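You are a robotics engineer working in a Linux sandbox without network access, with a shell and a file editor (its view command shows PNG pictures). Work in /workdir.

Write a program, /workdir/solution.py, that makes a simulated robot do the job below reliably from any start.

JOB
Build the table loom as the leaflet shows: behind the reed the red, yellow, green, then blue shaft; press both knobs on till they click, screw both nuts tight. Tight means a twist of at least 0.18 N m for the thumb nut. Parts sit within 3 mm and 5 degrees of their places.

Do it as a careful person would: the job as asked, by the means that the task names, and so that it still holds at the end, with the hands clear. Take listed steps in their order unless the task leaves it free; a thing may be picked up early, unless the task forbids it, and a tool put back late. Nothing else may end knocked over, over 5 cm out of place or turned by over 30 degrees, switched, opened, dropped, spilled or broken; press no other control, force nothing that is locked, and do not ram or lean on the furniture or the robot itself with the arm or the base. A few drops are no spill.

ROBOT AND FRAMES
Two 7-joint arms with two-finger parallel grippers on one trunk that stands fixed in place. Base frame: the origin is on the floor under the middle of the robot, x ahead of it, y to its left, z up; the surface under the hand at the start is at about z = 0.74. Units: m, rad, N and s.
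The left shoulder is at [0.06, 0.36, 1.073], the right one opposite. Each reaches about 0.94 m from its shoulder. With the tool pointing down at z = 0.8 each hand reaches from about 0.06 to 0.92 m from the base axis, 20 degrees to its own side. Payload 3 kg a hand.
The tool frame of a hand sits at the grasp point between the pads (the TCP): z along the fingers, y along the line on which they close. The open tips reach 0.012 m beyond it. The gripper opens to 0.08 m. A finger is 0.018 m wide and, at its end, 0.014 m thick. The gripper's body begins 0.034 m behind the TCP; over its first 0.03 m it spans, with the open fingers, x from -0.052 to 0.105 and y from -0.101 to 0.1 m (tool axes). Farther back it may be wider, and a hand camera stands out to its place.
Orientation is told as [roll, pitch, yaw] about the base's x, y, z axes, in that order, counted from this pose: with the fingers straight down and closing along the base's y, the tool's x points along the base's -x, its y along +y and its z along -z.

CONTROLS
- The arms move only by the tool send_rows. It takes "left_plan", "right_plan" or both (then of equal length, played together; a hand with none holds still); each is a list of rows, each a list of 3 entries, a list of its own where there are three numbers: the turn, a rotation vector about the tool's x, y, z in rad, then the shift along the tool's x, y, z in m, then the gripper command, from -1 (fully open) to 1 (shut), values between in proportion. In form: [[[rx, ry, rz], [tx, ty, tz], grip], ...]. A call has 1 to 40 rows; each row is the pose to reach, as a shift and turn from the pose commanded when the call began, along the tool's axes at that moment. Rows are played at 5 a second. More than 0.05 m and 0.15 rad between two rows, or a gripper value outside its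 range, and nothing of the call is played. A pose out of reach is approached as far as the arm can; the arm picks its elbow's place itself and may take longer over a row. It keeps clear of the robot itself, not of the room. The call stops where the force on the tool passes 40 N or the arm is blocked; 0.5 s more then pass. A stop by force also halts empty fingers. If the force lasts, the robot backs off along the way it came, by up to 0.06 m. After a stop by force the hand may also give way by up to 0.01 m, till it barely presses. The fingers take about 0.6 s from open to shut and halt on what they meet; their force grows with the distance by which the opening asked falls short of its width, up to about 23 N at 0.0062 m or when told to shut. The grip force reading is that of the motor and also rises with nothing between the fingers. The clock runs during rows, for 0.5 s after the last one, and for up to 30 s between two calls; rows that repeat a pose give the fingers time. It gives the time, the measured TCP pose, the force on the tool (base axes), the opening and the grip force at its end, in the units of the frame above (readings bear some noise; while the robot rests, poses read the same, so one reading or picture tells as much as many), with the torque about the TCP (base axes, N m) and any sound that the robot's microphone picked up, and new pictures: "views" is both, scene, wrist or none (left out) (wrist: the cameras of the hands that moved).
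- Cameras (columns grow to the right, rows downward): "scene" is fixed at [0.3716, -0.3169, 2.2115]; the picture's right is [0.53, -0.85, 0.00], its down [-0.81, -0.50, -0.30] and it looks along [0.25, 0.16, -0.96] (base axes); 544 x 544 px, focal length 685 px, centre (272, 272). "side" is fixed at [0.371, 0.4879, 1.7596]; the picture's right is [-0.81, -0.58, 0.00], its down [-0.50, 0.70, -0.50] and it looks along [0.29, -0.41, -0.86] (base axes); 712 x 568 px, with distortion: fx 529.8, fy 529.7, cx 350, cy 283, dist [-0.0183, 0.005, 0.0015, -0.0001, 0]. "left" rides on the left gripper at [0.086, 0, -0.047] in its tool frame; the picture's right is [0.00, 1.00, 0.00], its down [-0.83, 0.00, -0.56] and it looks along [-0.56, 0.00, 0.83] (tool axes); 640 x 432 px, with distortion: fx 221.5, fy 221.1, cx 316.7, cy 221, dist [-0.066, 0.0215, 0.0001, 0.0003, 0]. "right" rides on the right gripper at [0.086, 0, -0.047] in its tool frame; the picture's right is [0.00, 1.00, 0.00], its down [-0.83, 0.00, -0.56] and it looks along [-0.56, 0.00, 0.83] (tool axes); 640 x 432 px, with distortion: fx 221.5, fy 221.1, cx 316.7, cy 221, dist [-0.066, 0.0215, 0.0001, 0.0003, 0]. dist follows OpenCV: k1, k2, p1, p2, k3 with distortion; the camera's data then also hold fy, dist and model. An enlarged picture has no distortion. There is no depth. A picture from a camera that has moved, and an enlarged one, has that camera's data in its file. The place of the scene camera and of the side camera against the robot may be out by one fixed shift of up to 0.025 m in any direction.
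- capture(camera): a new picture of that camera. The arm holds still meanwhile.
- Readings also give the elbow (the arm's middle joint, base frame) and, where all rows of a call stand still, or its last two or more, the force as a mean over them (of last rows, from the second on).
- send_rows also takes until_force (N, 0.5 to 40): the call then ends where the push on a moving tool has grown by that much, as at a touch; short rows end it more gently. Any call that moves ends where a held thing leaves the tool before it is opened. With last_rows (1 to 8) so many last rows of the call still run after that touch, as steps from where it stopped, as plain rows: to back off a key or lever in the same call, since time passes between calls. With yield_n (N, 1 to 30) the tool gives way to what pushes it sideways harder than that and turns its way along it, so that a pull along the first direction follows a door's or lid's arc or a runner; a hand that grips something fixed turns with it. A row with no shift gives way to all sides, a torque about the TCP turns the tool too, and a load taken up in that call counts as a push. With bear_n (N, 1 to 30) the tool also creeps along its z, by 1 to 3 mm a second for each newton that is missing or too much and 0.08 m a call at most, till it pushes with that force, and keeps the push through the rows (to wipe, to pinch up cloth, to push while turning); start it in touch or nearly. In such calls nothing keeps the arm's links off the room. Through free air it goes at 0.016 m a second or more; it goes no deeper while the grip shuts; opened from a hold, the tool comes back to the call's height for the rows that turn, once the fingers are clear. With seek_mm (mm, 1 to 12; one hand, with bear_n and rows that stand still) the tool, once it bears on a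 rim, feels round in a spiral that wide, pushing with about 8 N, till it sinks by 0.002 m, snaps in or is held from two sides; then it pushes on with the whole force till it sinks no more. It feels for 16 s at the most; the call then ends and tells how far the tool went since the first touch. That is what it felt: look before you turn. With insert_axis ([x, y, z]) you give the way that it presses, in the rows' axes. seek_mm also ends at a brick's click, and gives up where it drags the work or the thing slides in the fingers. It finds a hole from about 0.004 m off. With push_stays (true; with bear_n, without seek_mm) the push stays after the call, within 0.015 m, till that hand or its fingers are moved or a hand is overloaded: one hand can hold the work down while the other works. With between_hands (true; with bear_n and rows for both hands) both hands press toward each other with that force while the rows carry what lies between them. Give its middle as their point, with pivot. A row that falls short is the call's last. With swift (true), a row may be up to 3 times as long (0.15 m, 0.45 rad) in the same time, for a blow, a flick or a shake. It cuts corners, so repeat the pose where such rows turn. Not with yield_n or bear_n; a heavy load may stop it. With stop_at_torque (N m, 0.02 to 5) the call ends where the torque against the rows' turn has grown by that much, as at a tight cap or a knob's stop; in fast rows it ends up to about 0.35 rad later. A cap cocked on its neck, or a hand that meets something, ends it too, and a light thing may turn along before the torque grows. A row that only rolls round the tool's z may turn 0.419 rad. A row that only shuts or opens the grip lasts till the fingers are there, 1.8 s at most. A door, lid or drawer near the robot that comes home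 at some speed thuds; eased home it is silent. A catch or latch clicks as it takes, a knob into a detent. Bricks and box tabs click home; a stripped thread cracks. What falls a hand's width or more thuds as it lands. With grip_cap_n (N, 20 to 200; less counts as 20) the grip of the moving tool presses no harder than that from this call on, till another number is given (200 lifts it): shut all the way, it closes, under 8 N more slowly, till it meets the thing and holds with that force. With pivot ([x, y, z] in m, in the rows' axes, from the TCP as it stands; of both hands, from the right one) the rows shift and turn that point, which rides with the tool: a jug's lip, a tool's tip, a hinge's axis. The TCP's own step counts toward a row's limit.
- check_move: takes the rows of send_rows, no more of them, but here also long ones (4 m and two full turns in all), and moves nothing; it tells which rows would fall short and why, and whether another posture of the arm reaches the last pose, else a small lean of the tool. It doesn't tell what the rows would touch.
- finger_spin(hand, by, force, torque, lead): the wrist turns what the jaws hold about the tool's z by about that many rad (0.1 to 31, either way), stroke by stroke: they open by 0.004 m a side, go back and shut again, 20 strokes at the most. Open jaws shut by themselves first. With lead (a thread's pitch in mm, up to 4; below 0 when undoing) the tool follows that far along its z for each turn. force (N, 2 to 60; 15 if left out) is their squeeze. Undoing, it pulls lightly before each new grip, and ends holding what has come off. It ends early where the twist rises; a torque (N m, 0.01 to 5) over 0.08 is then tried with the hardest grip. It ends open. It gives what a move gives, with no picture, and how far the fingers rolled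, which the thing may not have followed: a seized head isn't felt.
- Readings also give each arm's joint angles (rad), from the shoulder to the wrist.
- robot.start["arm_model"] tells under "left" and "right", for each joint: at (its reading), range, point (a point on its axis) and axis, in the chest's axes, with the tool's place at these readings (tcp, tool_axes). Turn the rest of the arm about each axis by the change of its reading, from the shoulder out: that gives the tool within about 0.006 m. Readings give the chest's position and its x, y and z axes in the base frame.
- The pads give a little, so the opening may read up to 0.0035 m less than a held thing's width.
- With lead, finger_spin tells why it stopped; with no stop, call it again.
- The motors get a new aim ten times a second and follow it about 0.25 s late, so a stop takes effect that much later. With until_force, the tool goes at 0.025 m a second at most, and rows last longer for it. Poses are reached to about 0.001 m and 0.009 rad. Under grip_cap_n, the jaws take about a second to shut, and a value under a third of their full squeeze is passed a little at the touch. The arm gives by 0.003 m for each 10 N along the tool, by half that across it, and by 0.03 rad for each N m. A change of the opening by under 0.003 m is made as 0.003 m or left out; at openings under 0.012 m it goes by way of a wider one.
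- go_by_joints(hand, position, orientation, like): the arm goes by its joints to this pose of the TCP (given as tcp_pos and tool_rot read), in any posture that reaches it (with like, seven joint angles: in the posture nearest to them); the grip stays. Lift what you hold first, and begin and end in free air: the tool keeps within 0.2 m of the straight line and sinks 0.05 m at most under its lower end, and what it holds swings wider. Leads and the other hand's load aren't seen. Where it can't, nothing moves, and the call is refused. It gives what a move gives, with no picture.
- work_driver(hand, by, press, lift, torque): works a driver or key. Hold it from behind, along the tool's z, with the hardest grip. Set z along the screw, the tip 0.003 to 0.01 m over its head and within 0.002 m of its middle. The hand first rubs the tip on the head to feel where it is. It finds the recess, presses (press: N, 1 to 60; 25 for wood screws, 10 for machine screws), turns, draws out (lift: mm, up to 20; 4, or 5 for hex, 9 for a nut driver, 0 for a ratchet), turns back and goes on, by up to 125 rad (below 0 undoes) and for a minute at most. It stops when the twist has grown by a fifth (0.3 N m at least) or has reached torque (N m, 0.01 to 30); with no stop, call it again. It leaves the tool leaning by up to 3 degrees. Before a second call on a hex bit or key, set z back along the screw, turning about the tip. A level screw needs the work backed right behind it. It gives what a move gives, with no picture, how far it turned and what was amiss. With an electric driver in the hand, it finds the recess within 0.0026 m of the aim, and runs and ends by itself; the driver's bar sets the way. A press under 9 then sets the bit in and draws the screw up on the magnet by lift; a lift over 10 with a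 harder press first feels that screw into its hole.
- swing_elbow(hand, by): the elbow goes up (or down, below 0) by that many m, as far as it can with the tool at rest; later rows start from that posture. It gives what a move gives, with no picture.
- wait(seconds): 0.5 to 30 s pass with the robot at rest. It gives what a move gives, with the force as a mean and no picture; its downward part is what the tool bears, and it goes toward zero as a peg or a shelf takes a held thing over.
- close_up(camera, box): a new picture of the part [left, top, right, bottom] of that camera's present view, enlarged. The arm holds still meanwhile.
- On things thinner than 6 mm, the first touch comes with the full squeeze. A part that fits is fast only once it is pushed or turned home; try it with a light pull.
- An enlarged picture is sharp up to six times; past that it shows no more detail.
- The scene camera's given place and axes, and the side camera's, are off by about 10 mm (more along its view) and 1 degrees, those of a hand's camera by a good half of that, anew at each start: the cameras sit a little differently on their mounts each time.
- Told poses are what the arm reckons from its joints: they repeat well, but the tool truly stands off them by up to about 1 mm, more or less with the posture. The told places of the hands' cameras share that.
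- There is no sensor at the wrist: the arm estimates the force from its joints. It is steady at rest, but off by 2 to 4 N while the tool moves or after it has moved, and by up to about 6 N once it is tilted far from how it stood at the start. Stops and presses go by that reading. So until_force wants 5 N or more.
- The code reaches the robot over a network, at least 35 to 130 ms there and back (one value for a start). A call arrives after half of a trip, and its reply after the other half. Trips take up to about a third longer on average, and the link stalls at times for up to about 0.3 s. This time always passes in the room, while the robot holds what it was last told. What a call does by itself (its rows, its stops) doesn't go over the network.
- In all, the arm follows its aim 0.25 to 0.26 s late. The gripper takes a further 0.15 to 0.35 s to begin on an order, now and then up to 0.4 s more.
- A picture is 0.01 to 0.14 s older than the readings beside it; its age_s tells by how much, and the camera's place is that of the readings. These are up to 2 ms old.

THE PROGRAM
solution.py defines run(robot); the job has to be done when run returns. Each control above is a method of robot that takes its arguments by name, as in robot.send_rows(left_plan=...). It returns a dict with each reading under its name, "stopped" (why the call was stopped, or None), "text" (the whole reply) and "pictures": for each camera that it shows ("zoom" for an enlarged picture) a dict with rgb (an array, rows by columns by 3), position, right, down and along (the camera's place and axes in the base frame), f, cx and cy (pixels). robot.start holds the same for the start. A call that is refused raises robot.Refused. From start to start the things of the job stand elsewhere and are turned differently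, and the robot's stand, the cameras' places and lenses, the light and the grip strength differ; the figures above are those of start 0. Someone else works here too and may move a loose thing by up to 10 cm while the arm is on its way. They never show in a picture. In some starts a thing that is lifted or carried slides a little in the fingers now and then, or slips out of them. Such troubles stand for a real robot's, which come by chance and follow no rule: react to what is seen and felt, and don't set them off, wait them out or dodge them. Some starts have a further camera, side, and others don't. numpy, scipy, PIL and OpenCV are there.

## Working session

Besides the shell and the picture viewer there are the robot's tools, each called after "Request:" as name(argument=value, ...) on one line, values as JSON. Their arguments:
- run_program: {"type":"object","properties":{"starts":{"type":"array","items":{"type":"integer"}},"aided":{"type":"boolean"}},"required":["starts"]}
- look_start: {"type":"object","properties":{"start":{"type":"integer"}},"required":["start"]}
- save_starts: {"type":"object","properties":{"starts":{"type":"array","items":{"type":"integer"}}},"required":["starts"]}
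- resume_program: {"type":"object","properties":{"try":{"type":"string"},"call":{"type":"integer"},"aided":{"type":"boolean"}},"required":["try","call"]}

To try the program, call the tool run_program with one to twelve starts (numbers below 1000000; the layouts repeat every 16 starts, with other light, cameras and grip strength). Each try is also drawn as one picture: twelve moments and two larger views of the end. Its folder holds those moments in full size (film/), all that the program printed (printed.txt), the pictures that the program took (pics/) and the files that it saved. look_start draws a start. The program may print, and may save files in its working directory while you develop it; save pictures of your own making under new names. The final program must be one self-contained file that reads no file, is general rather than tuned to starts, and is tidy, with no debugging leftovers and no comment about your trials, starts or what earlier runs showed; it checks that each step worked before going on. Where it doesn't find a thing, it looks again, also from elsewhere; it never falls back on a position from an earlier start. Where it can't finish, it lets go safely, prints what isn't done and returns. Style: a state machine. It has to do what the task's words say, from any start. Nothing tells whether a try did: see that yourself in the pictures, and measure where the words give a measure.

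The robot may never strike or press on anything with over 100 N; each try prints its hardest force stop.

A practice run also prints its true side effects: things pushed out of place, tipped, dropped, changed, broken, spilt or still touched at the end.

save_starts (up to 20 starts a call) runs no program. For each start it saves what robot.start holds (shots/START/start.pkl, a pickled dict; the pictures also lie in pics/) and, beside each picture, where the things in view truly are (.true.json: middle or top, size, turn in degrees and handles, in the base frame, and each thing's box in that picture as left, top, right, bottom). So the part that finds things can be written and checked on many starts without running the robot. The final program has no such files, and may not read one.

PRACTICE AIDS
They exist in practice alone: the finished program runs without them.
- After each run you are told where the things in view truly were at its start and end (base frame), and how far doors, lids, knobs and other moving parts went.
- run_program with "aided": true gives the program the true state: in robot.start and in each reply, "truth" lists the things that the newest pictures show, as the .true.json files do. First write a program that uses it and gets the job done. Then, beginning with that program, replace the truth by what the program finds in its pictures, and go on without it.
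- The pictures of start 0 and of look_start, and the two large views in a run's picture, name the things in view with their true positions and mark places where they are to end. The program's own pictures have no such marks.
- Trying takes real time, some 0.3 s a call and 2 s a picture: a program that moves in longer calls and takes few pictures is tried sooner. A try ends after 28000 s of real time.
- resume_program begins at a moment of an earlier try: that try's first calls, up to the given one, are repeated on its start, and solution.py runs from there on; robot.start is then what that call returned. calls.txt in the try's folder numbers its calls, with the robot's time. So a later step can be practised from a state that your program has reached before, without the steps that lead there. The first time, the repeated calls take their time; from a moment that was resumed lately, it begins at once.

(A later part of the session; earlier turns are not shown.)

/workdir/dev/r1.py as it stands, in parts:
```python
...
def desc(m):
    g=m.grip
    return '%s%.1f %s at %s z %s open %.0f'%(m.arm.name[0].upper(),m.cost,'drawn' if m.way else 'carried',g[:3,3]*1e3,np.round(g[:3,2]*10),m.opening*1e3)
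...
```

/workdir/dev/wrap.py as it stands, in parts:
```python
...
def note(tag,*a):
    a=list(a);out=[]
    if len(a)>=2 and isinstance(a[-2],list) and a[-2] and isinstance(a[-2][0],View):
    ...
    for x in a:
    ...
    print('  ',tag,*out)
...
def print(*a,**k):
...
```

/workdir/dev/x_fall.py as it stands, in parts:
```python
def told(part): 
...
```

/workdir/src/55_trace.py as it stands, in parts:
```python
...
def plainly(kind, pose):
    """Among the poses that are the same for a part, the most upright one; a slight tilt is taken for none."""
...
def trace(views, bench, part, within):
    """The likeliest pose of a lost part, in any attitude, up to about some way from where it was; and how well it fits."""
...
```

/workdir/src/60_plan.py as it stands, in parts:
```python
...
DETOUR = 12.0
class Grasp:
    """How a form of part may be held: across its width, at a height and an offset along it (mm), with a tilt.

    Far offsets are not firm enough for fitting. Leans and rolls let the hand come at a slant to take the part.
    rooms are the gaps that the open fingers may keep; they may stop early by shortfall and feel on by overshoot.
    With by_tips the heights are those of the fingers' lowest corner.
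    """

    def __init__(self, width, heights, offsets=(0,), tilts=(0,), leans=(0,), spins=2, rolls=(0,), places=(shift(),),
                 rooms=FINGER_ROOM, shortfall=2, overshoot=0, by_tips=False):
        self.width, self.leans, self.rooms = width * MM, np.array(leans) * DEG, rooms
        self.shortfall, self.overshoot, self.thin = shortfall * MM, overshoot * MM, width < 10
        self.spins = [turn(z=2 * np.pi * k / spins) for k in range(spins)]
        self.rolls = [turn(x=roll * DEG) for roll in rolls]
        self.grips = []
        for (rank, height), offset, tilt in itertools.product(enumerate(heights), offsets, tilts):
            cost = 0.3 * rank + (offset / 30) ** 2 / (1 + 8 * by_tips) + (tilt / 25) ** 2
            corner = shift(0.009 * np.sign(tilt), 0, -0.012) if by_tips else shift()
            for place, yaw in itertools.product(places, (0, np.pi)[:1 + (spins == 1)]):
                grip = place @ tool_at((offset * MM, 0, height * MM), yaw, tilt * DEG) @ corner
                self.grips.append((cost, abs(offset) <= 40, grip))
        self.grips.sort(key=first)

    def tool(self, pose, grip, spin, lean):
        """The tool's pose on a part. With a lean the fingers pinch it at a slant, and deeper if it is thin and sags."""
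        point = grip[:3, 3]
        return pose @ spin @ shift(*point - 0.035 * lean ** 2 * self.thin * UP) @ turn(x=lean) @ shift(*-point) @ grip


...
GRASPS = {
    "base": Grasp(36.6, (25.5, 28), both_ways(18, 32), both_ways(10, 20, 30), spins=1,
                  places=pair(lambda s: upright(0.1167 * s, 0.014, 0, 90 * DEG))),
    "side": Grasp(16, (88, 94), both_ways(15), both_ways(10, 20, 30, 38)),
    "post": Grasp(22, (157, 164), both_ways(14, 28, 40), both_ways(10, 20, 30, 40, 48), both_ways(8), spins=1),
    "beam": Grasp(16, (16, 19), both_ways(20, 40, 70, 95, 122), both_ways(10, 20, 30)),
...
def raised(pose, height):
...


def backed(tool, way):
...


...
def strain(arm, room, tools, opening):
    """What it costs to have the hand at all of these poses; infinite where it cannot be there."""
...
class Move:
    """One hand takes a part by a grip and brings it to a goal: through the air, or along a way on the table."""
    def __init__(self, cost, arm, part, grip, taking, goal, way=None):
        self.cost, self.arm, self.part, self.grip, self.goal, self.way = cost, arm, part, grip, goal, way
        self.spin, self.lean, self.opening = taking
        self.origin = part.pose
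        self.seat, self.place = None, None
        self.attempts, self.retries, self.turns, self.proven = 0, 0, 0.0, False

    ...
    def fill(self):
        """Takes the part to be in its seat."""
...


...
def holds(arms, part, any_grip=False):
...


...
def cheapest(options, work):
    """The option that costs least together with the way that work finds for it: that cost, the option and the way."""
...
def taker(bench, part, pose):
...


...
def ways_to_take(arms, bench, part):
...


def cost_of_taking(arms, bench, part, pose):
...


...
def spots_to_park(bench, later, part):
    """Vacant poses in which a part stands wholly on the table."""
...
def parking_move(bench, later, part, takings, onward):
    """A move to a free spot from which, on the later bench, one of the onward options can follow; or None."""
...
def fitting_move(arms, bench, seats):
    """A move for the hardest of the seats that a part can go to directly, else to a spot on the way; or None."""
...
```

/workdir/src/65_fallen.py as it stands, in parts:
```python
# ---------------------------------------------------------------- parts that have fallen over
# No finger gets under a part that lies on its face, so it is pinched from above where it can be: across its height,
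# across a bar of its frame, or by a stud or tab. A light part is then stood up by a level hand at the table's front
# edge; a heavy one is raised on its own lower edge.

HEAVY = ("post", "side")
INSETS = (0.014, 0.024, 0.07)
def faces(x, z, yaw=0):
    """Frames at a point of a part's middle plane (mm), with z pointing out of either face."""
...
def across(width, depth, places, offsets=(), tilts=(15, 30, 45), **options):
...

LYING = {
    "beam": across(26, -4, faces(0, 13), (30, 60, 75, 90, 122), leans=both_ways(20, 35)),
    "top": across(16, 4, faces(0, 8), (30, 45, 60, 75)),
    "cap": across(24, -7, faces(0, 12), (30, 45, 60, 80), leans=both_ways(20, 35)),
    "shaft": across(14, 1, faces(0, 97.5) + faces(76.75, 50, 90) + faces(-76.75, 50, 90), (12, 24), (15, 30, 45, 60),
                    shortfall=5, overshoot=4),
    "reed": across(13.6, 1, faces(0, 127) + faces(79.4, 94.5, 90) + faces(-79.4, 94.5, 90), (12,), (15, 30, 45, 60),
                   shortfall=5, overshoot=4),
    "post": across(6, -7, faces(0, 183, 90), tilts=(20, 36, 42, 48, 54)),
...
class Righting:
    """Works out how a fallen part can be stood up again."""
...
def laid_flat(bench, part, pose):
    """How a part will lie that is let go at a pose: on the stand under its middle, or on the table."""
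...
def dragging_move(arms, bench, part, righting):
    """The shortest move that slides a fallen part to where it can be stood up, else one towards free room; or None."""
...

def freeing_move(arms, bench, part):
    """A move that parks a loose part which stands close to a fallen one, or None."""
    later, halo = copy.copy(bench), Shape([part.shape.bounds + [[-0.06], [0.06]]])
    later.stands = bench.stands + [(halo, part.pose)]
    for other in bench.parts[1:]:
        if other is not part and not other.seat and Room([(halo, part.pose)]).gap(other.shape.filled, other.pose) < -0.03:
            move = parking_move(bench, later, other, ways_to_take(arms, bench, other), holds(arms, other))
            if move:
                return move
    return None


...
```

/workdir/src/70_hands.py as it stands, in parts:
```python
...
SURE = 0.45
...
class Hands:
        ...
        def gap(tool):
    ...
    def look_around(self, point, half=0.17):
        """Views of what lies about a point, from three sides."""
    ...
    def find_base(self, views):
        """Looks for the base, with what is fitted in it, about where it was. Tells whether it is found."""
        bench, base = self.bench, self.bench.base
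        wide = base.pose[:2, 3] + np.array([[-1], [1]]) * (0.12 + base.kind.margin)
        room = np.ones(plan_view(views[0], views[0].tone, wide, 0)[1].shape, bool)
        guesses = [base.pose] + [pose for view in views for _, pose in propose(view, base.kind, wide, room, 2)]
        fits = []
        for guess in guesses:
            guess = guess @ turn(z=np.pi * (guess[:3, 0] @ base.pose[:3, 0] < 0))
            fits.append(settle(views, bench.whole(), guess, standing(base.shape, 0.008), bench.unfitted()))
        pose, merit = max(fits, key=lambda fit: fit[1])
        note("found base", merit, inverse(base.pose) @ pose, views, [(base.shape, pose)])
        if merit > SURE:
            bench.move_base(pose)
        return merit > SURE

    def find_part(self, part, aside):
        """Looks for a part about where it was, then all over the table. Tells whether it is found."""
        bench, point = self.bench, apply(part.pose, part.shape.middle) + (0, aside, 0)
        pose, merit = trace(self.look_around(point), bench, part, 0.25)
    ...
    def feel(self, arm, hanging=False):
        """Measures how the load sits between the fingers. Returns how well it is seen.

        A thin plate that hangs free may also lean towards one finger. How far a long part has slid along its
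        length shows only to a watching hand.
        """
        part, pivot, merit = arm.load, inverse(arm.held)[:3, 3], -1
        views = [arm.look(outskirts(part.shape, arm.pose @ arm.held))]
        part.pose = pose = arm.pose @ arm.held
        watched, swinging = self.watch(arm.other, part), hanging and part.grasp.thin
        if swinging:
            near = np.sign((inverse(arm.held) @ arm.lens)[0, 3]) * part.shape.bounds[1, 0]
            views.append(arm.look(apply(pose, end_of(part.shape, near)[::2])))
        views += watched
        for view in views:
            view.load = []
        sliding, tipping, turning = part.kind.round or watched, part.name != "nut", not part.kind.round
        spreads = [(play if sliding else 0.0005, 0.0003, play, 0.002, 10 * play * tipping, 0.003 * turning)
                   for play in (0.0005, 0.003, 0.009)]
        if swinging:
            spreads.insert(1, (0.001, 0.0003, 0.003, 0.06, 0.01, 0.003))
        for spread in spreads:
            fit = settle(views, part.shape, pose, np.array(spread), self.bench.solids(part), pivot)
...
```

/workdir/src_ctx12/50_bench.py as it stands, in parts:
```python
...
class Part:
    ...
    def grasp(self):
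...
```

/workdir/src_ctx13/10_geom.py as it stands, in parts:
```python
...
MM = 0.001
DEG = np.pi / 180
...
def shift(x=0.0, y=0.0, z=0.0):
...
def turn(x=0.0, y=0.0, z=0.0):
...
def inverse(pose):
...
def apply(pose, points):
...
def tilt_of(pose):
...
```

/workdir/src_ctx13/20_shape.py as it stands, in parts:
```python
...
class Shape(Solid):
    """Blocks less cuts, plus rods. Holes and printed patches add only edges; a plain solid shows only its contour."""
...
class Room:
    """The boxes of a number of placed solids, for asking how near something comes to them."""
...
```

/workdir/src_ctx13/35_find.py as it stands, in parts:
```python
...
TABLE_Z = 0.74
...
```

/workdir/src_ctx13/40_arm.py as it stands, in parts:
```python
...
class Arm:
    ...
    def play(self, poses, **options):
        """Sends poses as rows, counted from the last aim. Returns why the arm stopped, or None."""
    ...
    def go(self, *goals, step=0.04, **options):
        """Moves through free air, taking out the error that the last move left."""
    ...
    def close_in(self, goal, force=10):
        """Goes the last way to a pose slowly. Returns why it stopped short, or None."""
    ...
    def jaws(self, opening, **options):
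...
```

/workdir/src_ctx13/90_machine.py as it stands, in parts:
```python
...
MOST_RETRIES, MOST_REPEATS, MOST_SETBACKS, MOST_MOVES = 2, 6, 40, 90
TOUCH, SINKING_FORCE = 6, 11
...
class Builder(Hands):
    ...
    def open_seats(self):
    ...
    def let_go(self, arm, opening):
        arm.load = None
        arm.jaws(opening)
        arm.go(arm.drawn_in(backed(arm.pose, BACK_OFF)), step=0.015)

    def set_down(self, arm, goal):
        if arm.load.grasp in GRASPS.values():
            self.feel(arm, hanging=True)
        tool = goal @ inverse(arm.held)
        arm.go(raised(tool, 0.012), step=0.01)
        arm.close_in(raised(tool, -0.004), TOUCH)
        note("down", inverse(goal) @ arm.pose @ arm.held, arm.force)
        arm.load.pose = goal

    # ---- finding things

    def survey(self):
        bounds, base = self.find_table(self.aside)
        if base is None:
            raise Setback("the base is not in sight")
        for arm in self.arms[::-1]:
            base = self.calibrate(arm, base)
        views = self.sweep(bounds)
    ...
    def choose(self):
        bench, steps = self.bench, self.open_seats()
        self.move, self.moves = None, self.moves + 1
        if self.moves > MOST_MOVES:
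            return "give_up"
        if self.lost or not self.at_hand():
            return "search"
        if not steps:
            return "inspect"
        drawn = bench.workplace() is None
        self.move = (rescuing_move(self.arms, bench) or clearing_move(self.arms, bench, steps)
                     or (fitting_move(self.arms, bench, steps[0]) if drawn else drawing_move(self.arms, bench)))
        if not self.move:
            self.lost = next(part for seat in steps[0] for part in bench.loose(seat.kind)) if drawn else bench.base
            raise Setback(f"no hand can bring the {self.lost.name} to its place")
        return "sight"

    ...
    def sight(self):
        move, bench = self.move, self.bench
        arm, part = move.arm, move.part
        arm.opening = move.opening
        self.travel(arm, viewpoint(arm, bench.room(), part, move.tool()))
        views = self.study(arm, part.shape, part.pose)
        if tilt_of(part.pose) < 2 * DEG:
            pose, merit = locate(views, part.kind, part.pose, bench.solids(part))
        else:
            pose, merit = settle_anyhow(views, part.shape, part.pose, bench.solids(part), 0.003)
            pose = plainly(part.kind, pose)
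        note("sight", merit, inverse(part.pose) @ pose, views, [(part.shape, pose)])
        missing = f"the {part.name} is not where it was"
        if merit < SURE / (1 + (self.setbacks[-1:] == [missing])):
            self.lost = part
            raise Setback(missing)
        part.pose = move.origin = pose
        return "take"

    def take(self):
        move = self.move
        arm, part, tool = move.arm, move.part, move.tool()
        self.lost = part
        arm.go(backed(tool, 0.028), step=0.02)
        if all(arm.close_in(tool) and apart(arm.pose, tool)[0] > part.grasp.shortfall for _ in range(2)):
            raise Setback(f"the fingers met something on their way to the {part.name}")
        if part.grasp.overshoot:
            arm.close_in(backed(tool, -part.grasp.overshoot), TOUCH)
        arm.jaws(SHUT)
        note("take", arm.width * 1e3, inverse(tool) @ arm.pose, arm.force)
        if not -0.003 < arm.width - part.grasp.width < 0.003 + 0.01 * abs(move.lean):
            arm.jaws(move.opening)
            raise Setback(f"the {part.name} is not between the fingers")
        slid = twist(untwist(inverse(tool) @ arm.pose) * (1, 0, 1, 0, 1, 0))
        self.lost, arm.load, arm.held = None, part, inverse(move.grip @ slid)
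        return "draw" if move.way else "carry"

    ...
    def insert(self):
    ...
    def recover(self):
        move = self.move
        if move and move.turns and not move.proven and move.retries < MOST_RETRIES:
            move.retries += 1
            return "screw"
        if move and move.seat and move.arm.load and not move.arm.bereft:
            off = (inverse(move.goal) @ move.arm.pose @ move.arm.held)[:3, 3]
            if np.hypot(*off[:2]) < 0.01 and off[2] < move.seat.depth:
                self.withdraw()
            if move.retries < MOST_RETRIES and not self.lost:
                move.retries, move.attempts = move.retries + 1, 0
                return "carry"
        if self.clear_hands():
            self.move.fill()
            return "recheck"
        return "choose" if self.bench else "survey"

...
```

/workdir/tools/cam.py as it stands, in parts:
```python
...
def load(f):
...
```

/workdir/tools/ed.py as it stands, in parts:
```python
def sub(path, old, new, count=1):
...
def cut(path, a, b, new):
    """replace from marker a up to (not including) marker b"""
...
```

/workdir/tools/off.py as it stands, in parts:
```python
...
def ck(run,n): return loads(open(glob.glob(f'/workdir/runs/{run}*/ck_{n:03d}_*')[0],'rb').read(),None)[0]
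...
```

```bash
cd /workdir; export OMP_NUM_THREADS=1; python - <<'E'
import sys;sys.path.insert(0,'tools')
from ed import *
# --- grasp tolerance
sub('60_plan.py','''    rooms are the gaps that the open fingers may keep; they may stop early by shortfall and feel on by overshoot.
    With by_tips the heights are those of the fingers' lowest corner.
''','''    rooms are the gaps that the open fingers may keep; they may stop early by shortfall and feel on by overshoot.
    The shut fingers may differ from the width by play. With by_tips the heights are those of their lowest corner.
''')
sub('60_plan.py','''shortfall=2, overshoot=0, by_tips=False):''','''shortfall=2, overshoot=0, play=3, by_tips=False):''')
sub('60_plan.py','''        self.shortfall, self.overshoot, self.thin = shortfall * MM, overshoot * MM, width < 10
''','''        self.shortfall, self.overshoot, self.play = np.array([shortfall, overshoot, play]) * MM
        self.thin = width < 10
''')
sub('90_machine.py','''if not -0.003 < arm.width - part.grasp.width < 0.003 + 0.01 * abs(move.lean):''','''if not -part.grasp.play < arm.width - part.grasp.width < part.grasp.play + 0.01 * abs(move.lean):''')
sub('60_plan.py','''        self.seat, self.place = None, None
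        self.attempts''','''        self.seat, self.place, self.unsettles = None, None, None
        self.attempts''')
sub('90_machine.py','''self.lost, arm.load, arm.held = None, part,''','''self.lost, arm.load, arm.held = move.unsettles, part,''')
sub('90_machine.py','''if move.retries < MOST_RETRIES and not self.lost:''','''if move.retries < MOST_RETRIES and self.lost is not self.bench.base:''')
sub('90_machine.py','rescuing_move(self.arms, bench) or','rescuing_move(self.arms, bench, steps) or')
sub('90_machine.py','''        if merit < SURE / (1 + (self.setbacks[-1:] == [missing])):''','''        if merit < SURE / (1 + (self.setbacks[-1:] == [missing] or lying(part))):''')
sub('90_machine.py','''        arm.load = None
        arm.jaws(opening)
''','''        if arm.load and arm.load.grasp.thin and not arm.load.seat:
            arm.jaws(CAGE)
            self.robot.wait(seconds=1)
        arm.load = None
        arm.jaws(opening)
''')
sub('90_machine.py','''        if arm.load and arm.load.grasp.thin and not arm.load.seat:
            arm.jaws(CAGE)
            self.robot.wait(seconds=1)
        arm.load = None
        arm.jaws(opening)
''','''        arm.load = None
        arm.jaws(opening)
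''')
cut('90_machine.py','    def set_down(self','    # ---- finding things','''    def set_down(self, arm, goal):
        """Stands a load on the table. A thin one gets time to steady itself between barely open fingers."""
        part = arm.load
        self.feel(arm, hanging=True)
        tool = goal @ inverse(arm.held)
        arm.go(raised(tool, 0.012), step=0.01)
        arm.close_in(raised(tool, -0.004), TOUCH)
        note("down", inverse(goal) @ arm.pose @ arm.held, arm.force)
        part.pose, arm.load = goal, None
        if part.grasp.thin:
            arm.jaws(0.0125)
            arm.play([arm.aim] * 5)

''')
# --- feel for lying grips
sub('70_hands.py','''        if swinging:
            spreads.insert(1, (0.001, 0.0003, 0.003, 0.06, 0.01, 0.003))
''','''        if swinging:
            spreads.insert(1, (0.001, 0.0003, 0.003, 0.06, 0.01, 0.003))
        if lying(part) and not part.kind.round:
            spreads = [(0.002, 0.001, 0.001, play, 0.01, play) for play in (0.01, 0.05)]
''')
sub('70_hands.py','''        if merit > SURE:
            part.pose = pose
        return merit > SURE
''','''        if merit > SURE:
            part.pose = pose
        if merit > SURE and part.kind.round:
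            pose, merit = trace(self.look_around(apply(pose, part.shape.middle), 0.03), bench, part, 0.03)
            part.pose = pose if merit > SURE else part.pose
        return merit > SURE
''')
# --- fallen parts
cut('65_fallen.py','# No finger gets','HEAVY =','''# No finger gets under a part that lies on its face, so it is pinched from above where it can be: across its height,
# across a bar of its frame, or by a stud or tab. A light part is then stood up by a level hand at the table's front
# edge; a heavy one is raised on its own lower edge. A round one is turned over by a quarter turn at a time.

''')
sub('65_fallen.py','''LYING = {
''','''def aslant(width, height):
    """Pinches across a round part that point at the corner between its rim and either face."""
    tips = ((8.2, 0), (height - 8.2, np.pi))
    return Grasp(width, (12,), spins=12, places=[
        shift((8.2 - width / 2) * MM, 0, z * MM) @ turn(x=flip) @ turn(y=slant * DEG) @ turn(z=yaw)
        for z, flip in tips for slant in (29, 38, 45, 52, 61) for yaw in (0, np.pi)])


def lying(part):
    """Whether a part is being handled as one that has fallen over."""
    return part.grasp is LYING.get(part.kind.form)


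LYING = {
    "nut": aslant(25, 16),
    "knob": aslant(33, 22.2),
''')
sub('65_fallen.py','''    "shaft": across(14, 1, faces(0, 97.5) + faces(76.75, 50, 90) + faces(-76.75, 50, 90), (12, 24), (15, 30, 45, 60),
                    shortfall=5, overshoot=4),''','''    "shaft": across(14, 1, faces(0, 97.5) + faces(77.25, 50, 90) + faces(-77.25, 50, 90), (12, 24), (15, 30, 45, 60),
                    shortfall=5, overshoot=4, play=5.5),''')
sub('65_fallen.py','''(12,), (15, 30, 45, 60),
                   shortfall=5, overshoot=4),''','''(12,), (15, 30, 45, 60),
                   shortfall=5, overshoot=4, play=5.5),''')
cut('65_fallen.py','def freeing_move(','','''def turning_move(arms, bench, part):
    """The move that sets a round part down upright or, if it lies on its head, on its rim; or None."""
    def resting(spot, angle):
        pose = spot @ turn(y=-angle * DEG)
        return raised(pose, TABLE_Z - apply(pose, part.shape.corners)[:, 2].min())

    rest, room, takings = 90 * (tilt_of(part.pose) > 120 * DEG), bench.room(part), ways_to_take(arms, bench, part)
    spots = (spot for spot in spots_to_park(bench, bench, part) if spot[0, 3] > bench.bounds[0, 0] + 0.07)
    best = None
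    for spot, yaw in itertools.product(itertools.islice(spots, 0, 120, 4), np.arange(12) * 30 * DEG):
        for short in (2, 9, 16):
            goal = resting(spot @ turn(z=yaw), rest + short)
            cost, option, _ = cheapest(takings, lambda arm, grip: (
                strain(arm, room, [goal @ grip, backed(goal @ grip, 0.05)], part.grasp.width + 0.018), None))
            cost += short / 3
            if cost < (best.cost if best else np.inf):
                cost += cost_of_taking(arms, bench, part, resting(spot @ turn(z=yaw), rest))
            if cost < (best.cost if best else np.inf):
                best = Move(cost, option[1], part, option[2], option[3], goal)
    return best


def freeing_move(arms, bench, part, steps):
    """A move that takes a neighbour away from a fallen part, or None. Plates go nowhere but to their seats."""
    later, halo = copy.copy(bench), Shape([part.shape.bounds + [[-0.06], [0.06]]])
    later.stands = bench.stands + [(halo, part.pose)]
    near = Room([(halo, part.pose)])
    gaps = {other: near.gap(other.shape.filled, other.pose) for other in bench.parts[1:] if not other.seat}
    for other in sorted(set(gaps) - {part}, key=gaps.get):
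        move = None
        if other.kind.form == part.kind.form == "shaft":
            move = fitting_move(arms, bench, [seat for step in steps for seat in step if seat.kind == other.name])
            move = move if move and move.seat else None
        elif gaps[other] < -0.03 and not other.grasp.thin:
            move = parking_move(bench, later, other, ways_to_take(arms, bench, other), holds(arms, other))
        if move:
            return move
    return None


def rescuing_move(arms, bench, steps):
    """The next move for a part that has fallen over so that no hand can take it by its top, or None."""
    for part in bench.parts:
        part.grasp = GRASPS[part.kind.form]
    for part in bench.parts:
        form = part.kind.form
        if form not in LYING or part.seat or tilt_of(part.pose) < 10 * DEG:
            continue
        if cost_of_taking(arms, bench, part, part.pose) > DETOUR:
            part.grasp = LYING[form]
            if part.kind.round:
                move = turning_move(arms, bench, part)
            else:
                righting = Righting(arms, bench, part)
                move = righting.move(part.pose) or dragging_move(arms, bench, part, righting)
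            move = move or freeing_move(arms, bench, part, steps)
            if move:
                move.unsettles = part
                return move
            part.grasp = GRASPS[form]
    return None


''')
E
python tools/lint.py
cat > dev/r6.py <<'E'
"""rescue plan from a checkpoint: r6.py RUN CK [name tilt]"""
import sys;sys.path.insert(0,'/workdir/dev')
from r1 import *
def fresh(b):
    for p in b.bench.parts: p.grasp=GRASPS[p.kind.form]
    for a in b.arms: a.shunned=[]
def rescue2(b,part):
    bench=b.bench;print('  ',part.name,d3.told(part.shape,part.pose))
    for k in range(8):
        t=time.time();m=rescuing_move(arms,bench,b.open_seats());t=time.time()-t
        if not m:
            c,o,w=cheapest(holds(arms,part),taker(bench,part,part.pose))
            print('   none %.0fs; take cost %.1f'%(t,c),o and (o[1].name,round(w[1]/DEG),round(w[2]*1e3)));break
        m.part.pose=m.goal
        if m.seat: m.fill()
        elif m.part.kind.round:
            a=round(tilt_of(m.goal)/(np.pi/2))*np.pi/2;p=m.goal@turn(y=tilt_of(m.goal)-a)
            m.part.pose=plainly(m.part.kind,raised(p,TABLE_Z-apply(p,m.part.shape.corners)[:,2].min()))
        elif tilt_of(m.goal)>.2: m.part.pose=laid_flat(bench,m.part,m.goal)
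        print('   %.0fs'%t,m.part.name,'SEAT' if m.seat else '',desc(m),'->',d3.told(m.part.shape,m.goal))
if __name__=='__main__':
    b=ck(sys.argv[1],int(sys.argv[2]));fresh(b)
    part=max((p for p in b.bench.parts if not p.seat),key=lambda p:tilt_of(p.pose))
    rescue2(b,part)
E
python dev/r6.py 050_start1014 114;python dev/r6.py 050_start1014 130; python dev/r6.py 050_start1017 197; python dev/r6.py 050_start1017 180
```

```text
undefined {}
attrs unknown {'close_up': 976, 'integers': 1214, 'default_rng': 1274, 'send_rows': 1960, 'finger_spin': 955, 'go_by_joints': 962, 'choice': 1143, 'permutation': 1153, 'uniform': 1218, 'Refused': 2590, 'normal': 1150, 'exponential': 1222}
unused ['_']
long [] lines 2597
   red shaft 0.840 -0.440 0.796 yaw   89 up  0.07 -0.79  0.61
   0s blue shaft SEAT R0.4 carried at [-12.   0. 101.] z [  0.   0. -10.] open 24 -> 0.672 -0.109 0.854 yaw   91 up -0.00 -0.01  1.00
   1s red shaft  R4.0 drawn at [-77.2 -15.8  76.1] z [-0.  7. -7.] open 32 -> 0.690 -0.436 0.796 yaw   89 up  0.07 -0.79  0.61
   1s red shaft  R5.4 carried at [-24.  -13.   97.5] z [ 0. 10. -0.] open 32 -> 0.540 -0.696 0.792 yaw  -75 up  0.00  0.00  1.00
   none 0s; take cost 0.3 ('right', 0, 24)
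   red shaft 0.838 -0.437 0.792 yaw   89 up  0.01 -0.79  0.62
   0s red shaft  R6.5 drawn at [-77.2 -15.8  76.1] z [-0.  7. -7.] open 32 -> 0.638 -0.435 0.792 yaw  129 up  0.01 -0.79  0.62
   0s red shaft  R5.5 carried at [  0.  -13.   97.5] z [ 0. 10. -0.] open 32 -> 0.530 -0.696 0.792 yaw  -75 up  0.00  0.00  1.00
   none 0s; take cost 0.3 ('right', 0, 24)
   nut 0.683 0.045 0.746 yaw -120 up  0.00  0.01 -1.00
   14s nut  L10.9 carried at [ 1.5 -0.  -2.7] z [-5.  0.  9.] open 32 -> 0.600 0.338 0.753 yaw   90 up  0.99  0.00 -0.16
   6s nut  L5.3 carried at [ 5.2  0.  15.6] z [-8.  0. -6.] open 43 -> 0.600 0.540 0.748 yaw   90 up  0.03  0.00  1.00
   none 0s; take cost 0.7 ('left', 0, 43)
   nut 0.683 0.045 0.746 yaw -120 up  0.00  0.01 -1.00
   13s nut  L11.3 carried at [ 1.5 -0.  -2.7] z [-5.  0.  9.] open 32 -> 0.600 0.308 0.753 yaw   90 up  0.99  0.00 -0.16
   5s nut  L5.6 carried at [ 5.2  0.  15.6] z [-8.  0. -6.] open 43 -> 0.810 0.540 0.748 yaw  120 up  0.03  0.00  1.00
   none 0s; take cost 1.1 ('left', 0, 43)
```

```bash
cd /workdir && ls && wc -l src/*.py && ls runs | tail -20
```

```text
dev
log.txt
pics
runs
shots
solution.py
src
src_ctx10
src_ctx12
src_ctx13
src_ctx6
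src_ctx9
start0
tmp
tools
    87 src/10_geom.py
   190 src/20_shape.py
    47 src/25_parts.py
   214 src/30_view.py
   239 src/35_find.py
   206 src/40_arm.py
   144 src/50_bench.py
   176 src/55_trace.py
   373 src/60_plan.py
   188 src/65_fallen.py
   309 src/70_hands.py
   448 src/90_machine.py
  2621 total
043_start1007
044_start1008
044_start1009
044_start1010
044_start1011
045_start1008
045_start1010
046_start1010
046_start1011
046_start1012
046_start1013
047_start1
048_start1
049_start1
049_start2
049_start3
050_start1014
050_start1015
050_start1016
050_start1017
```

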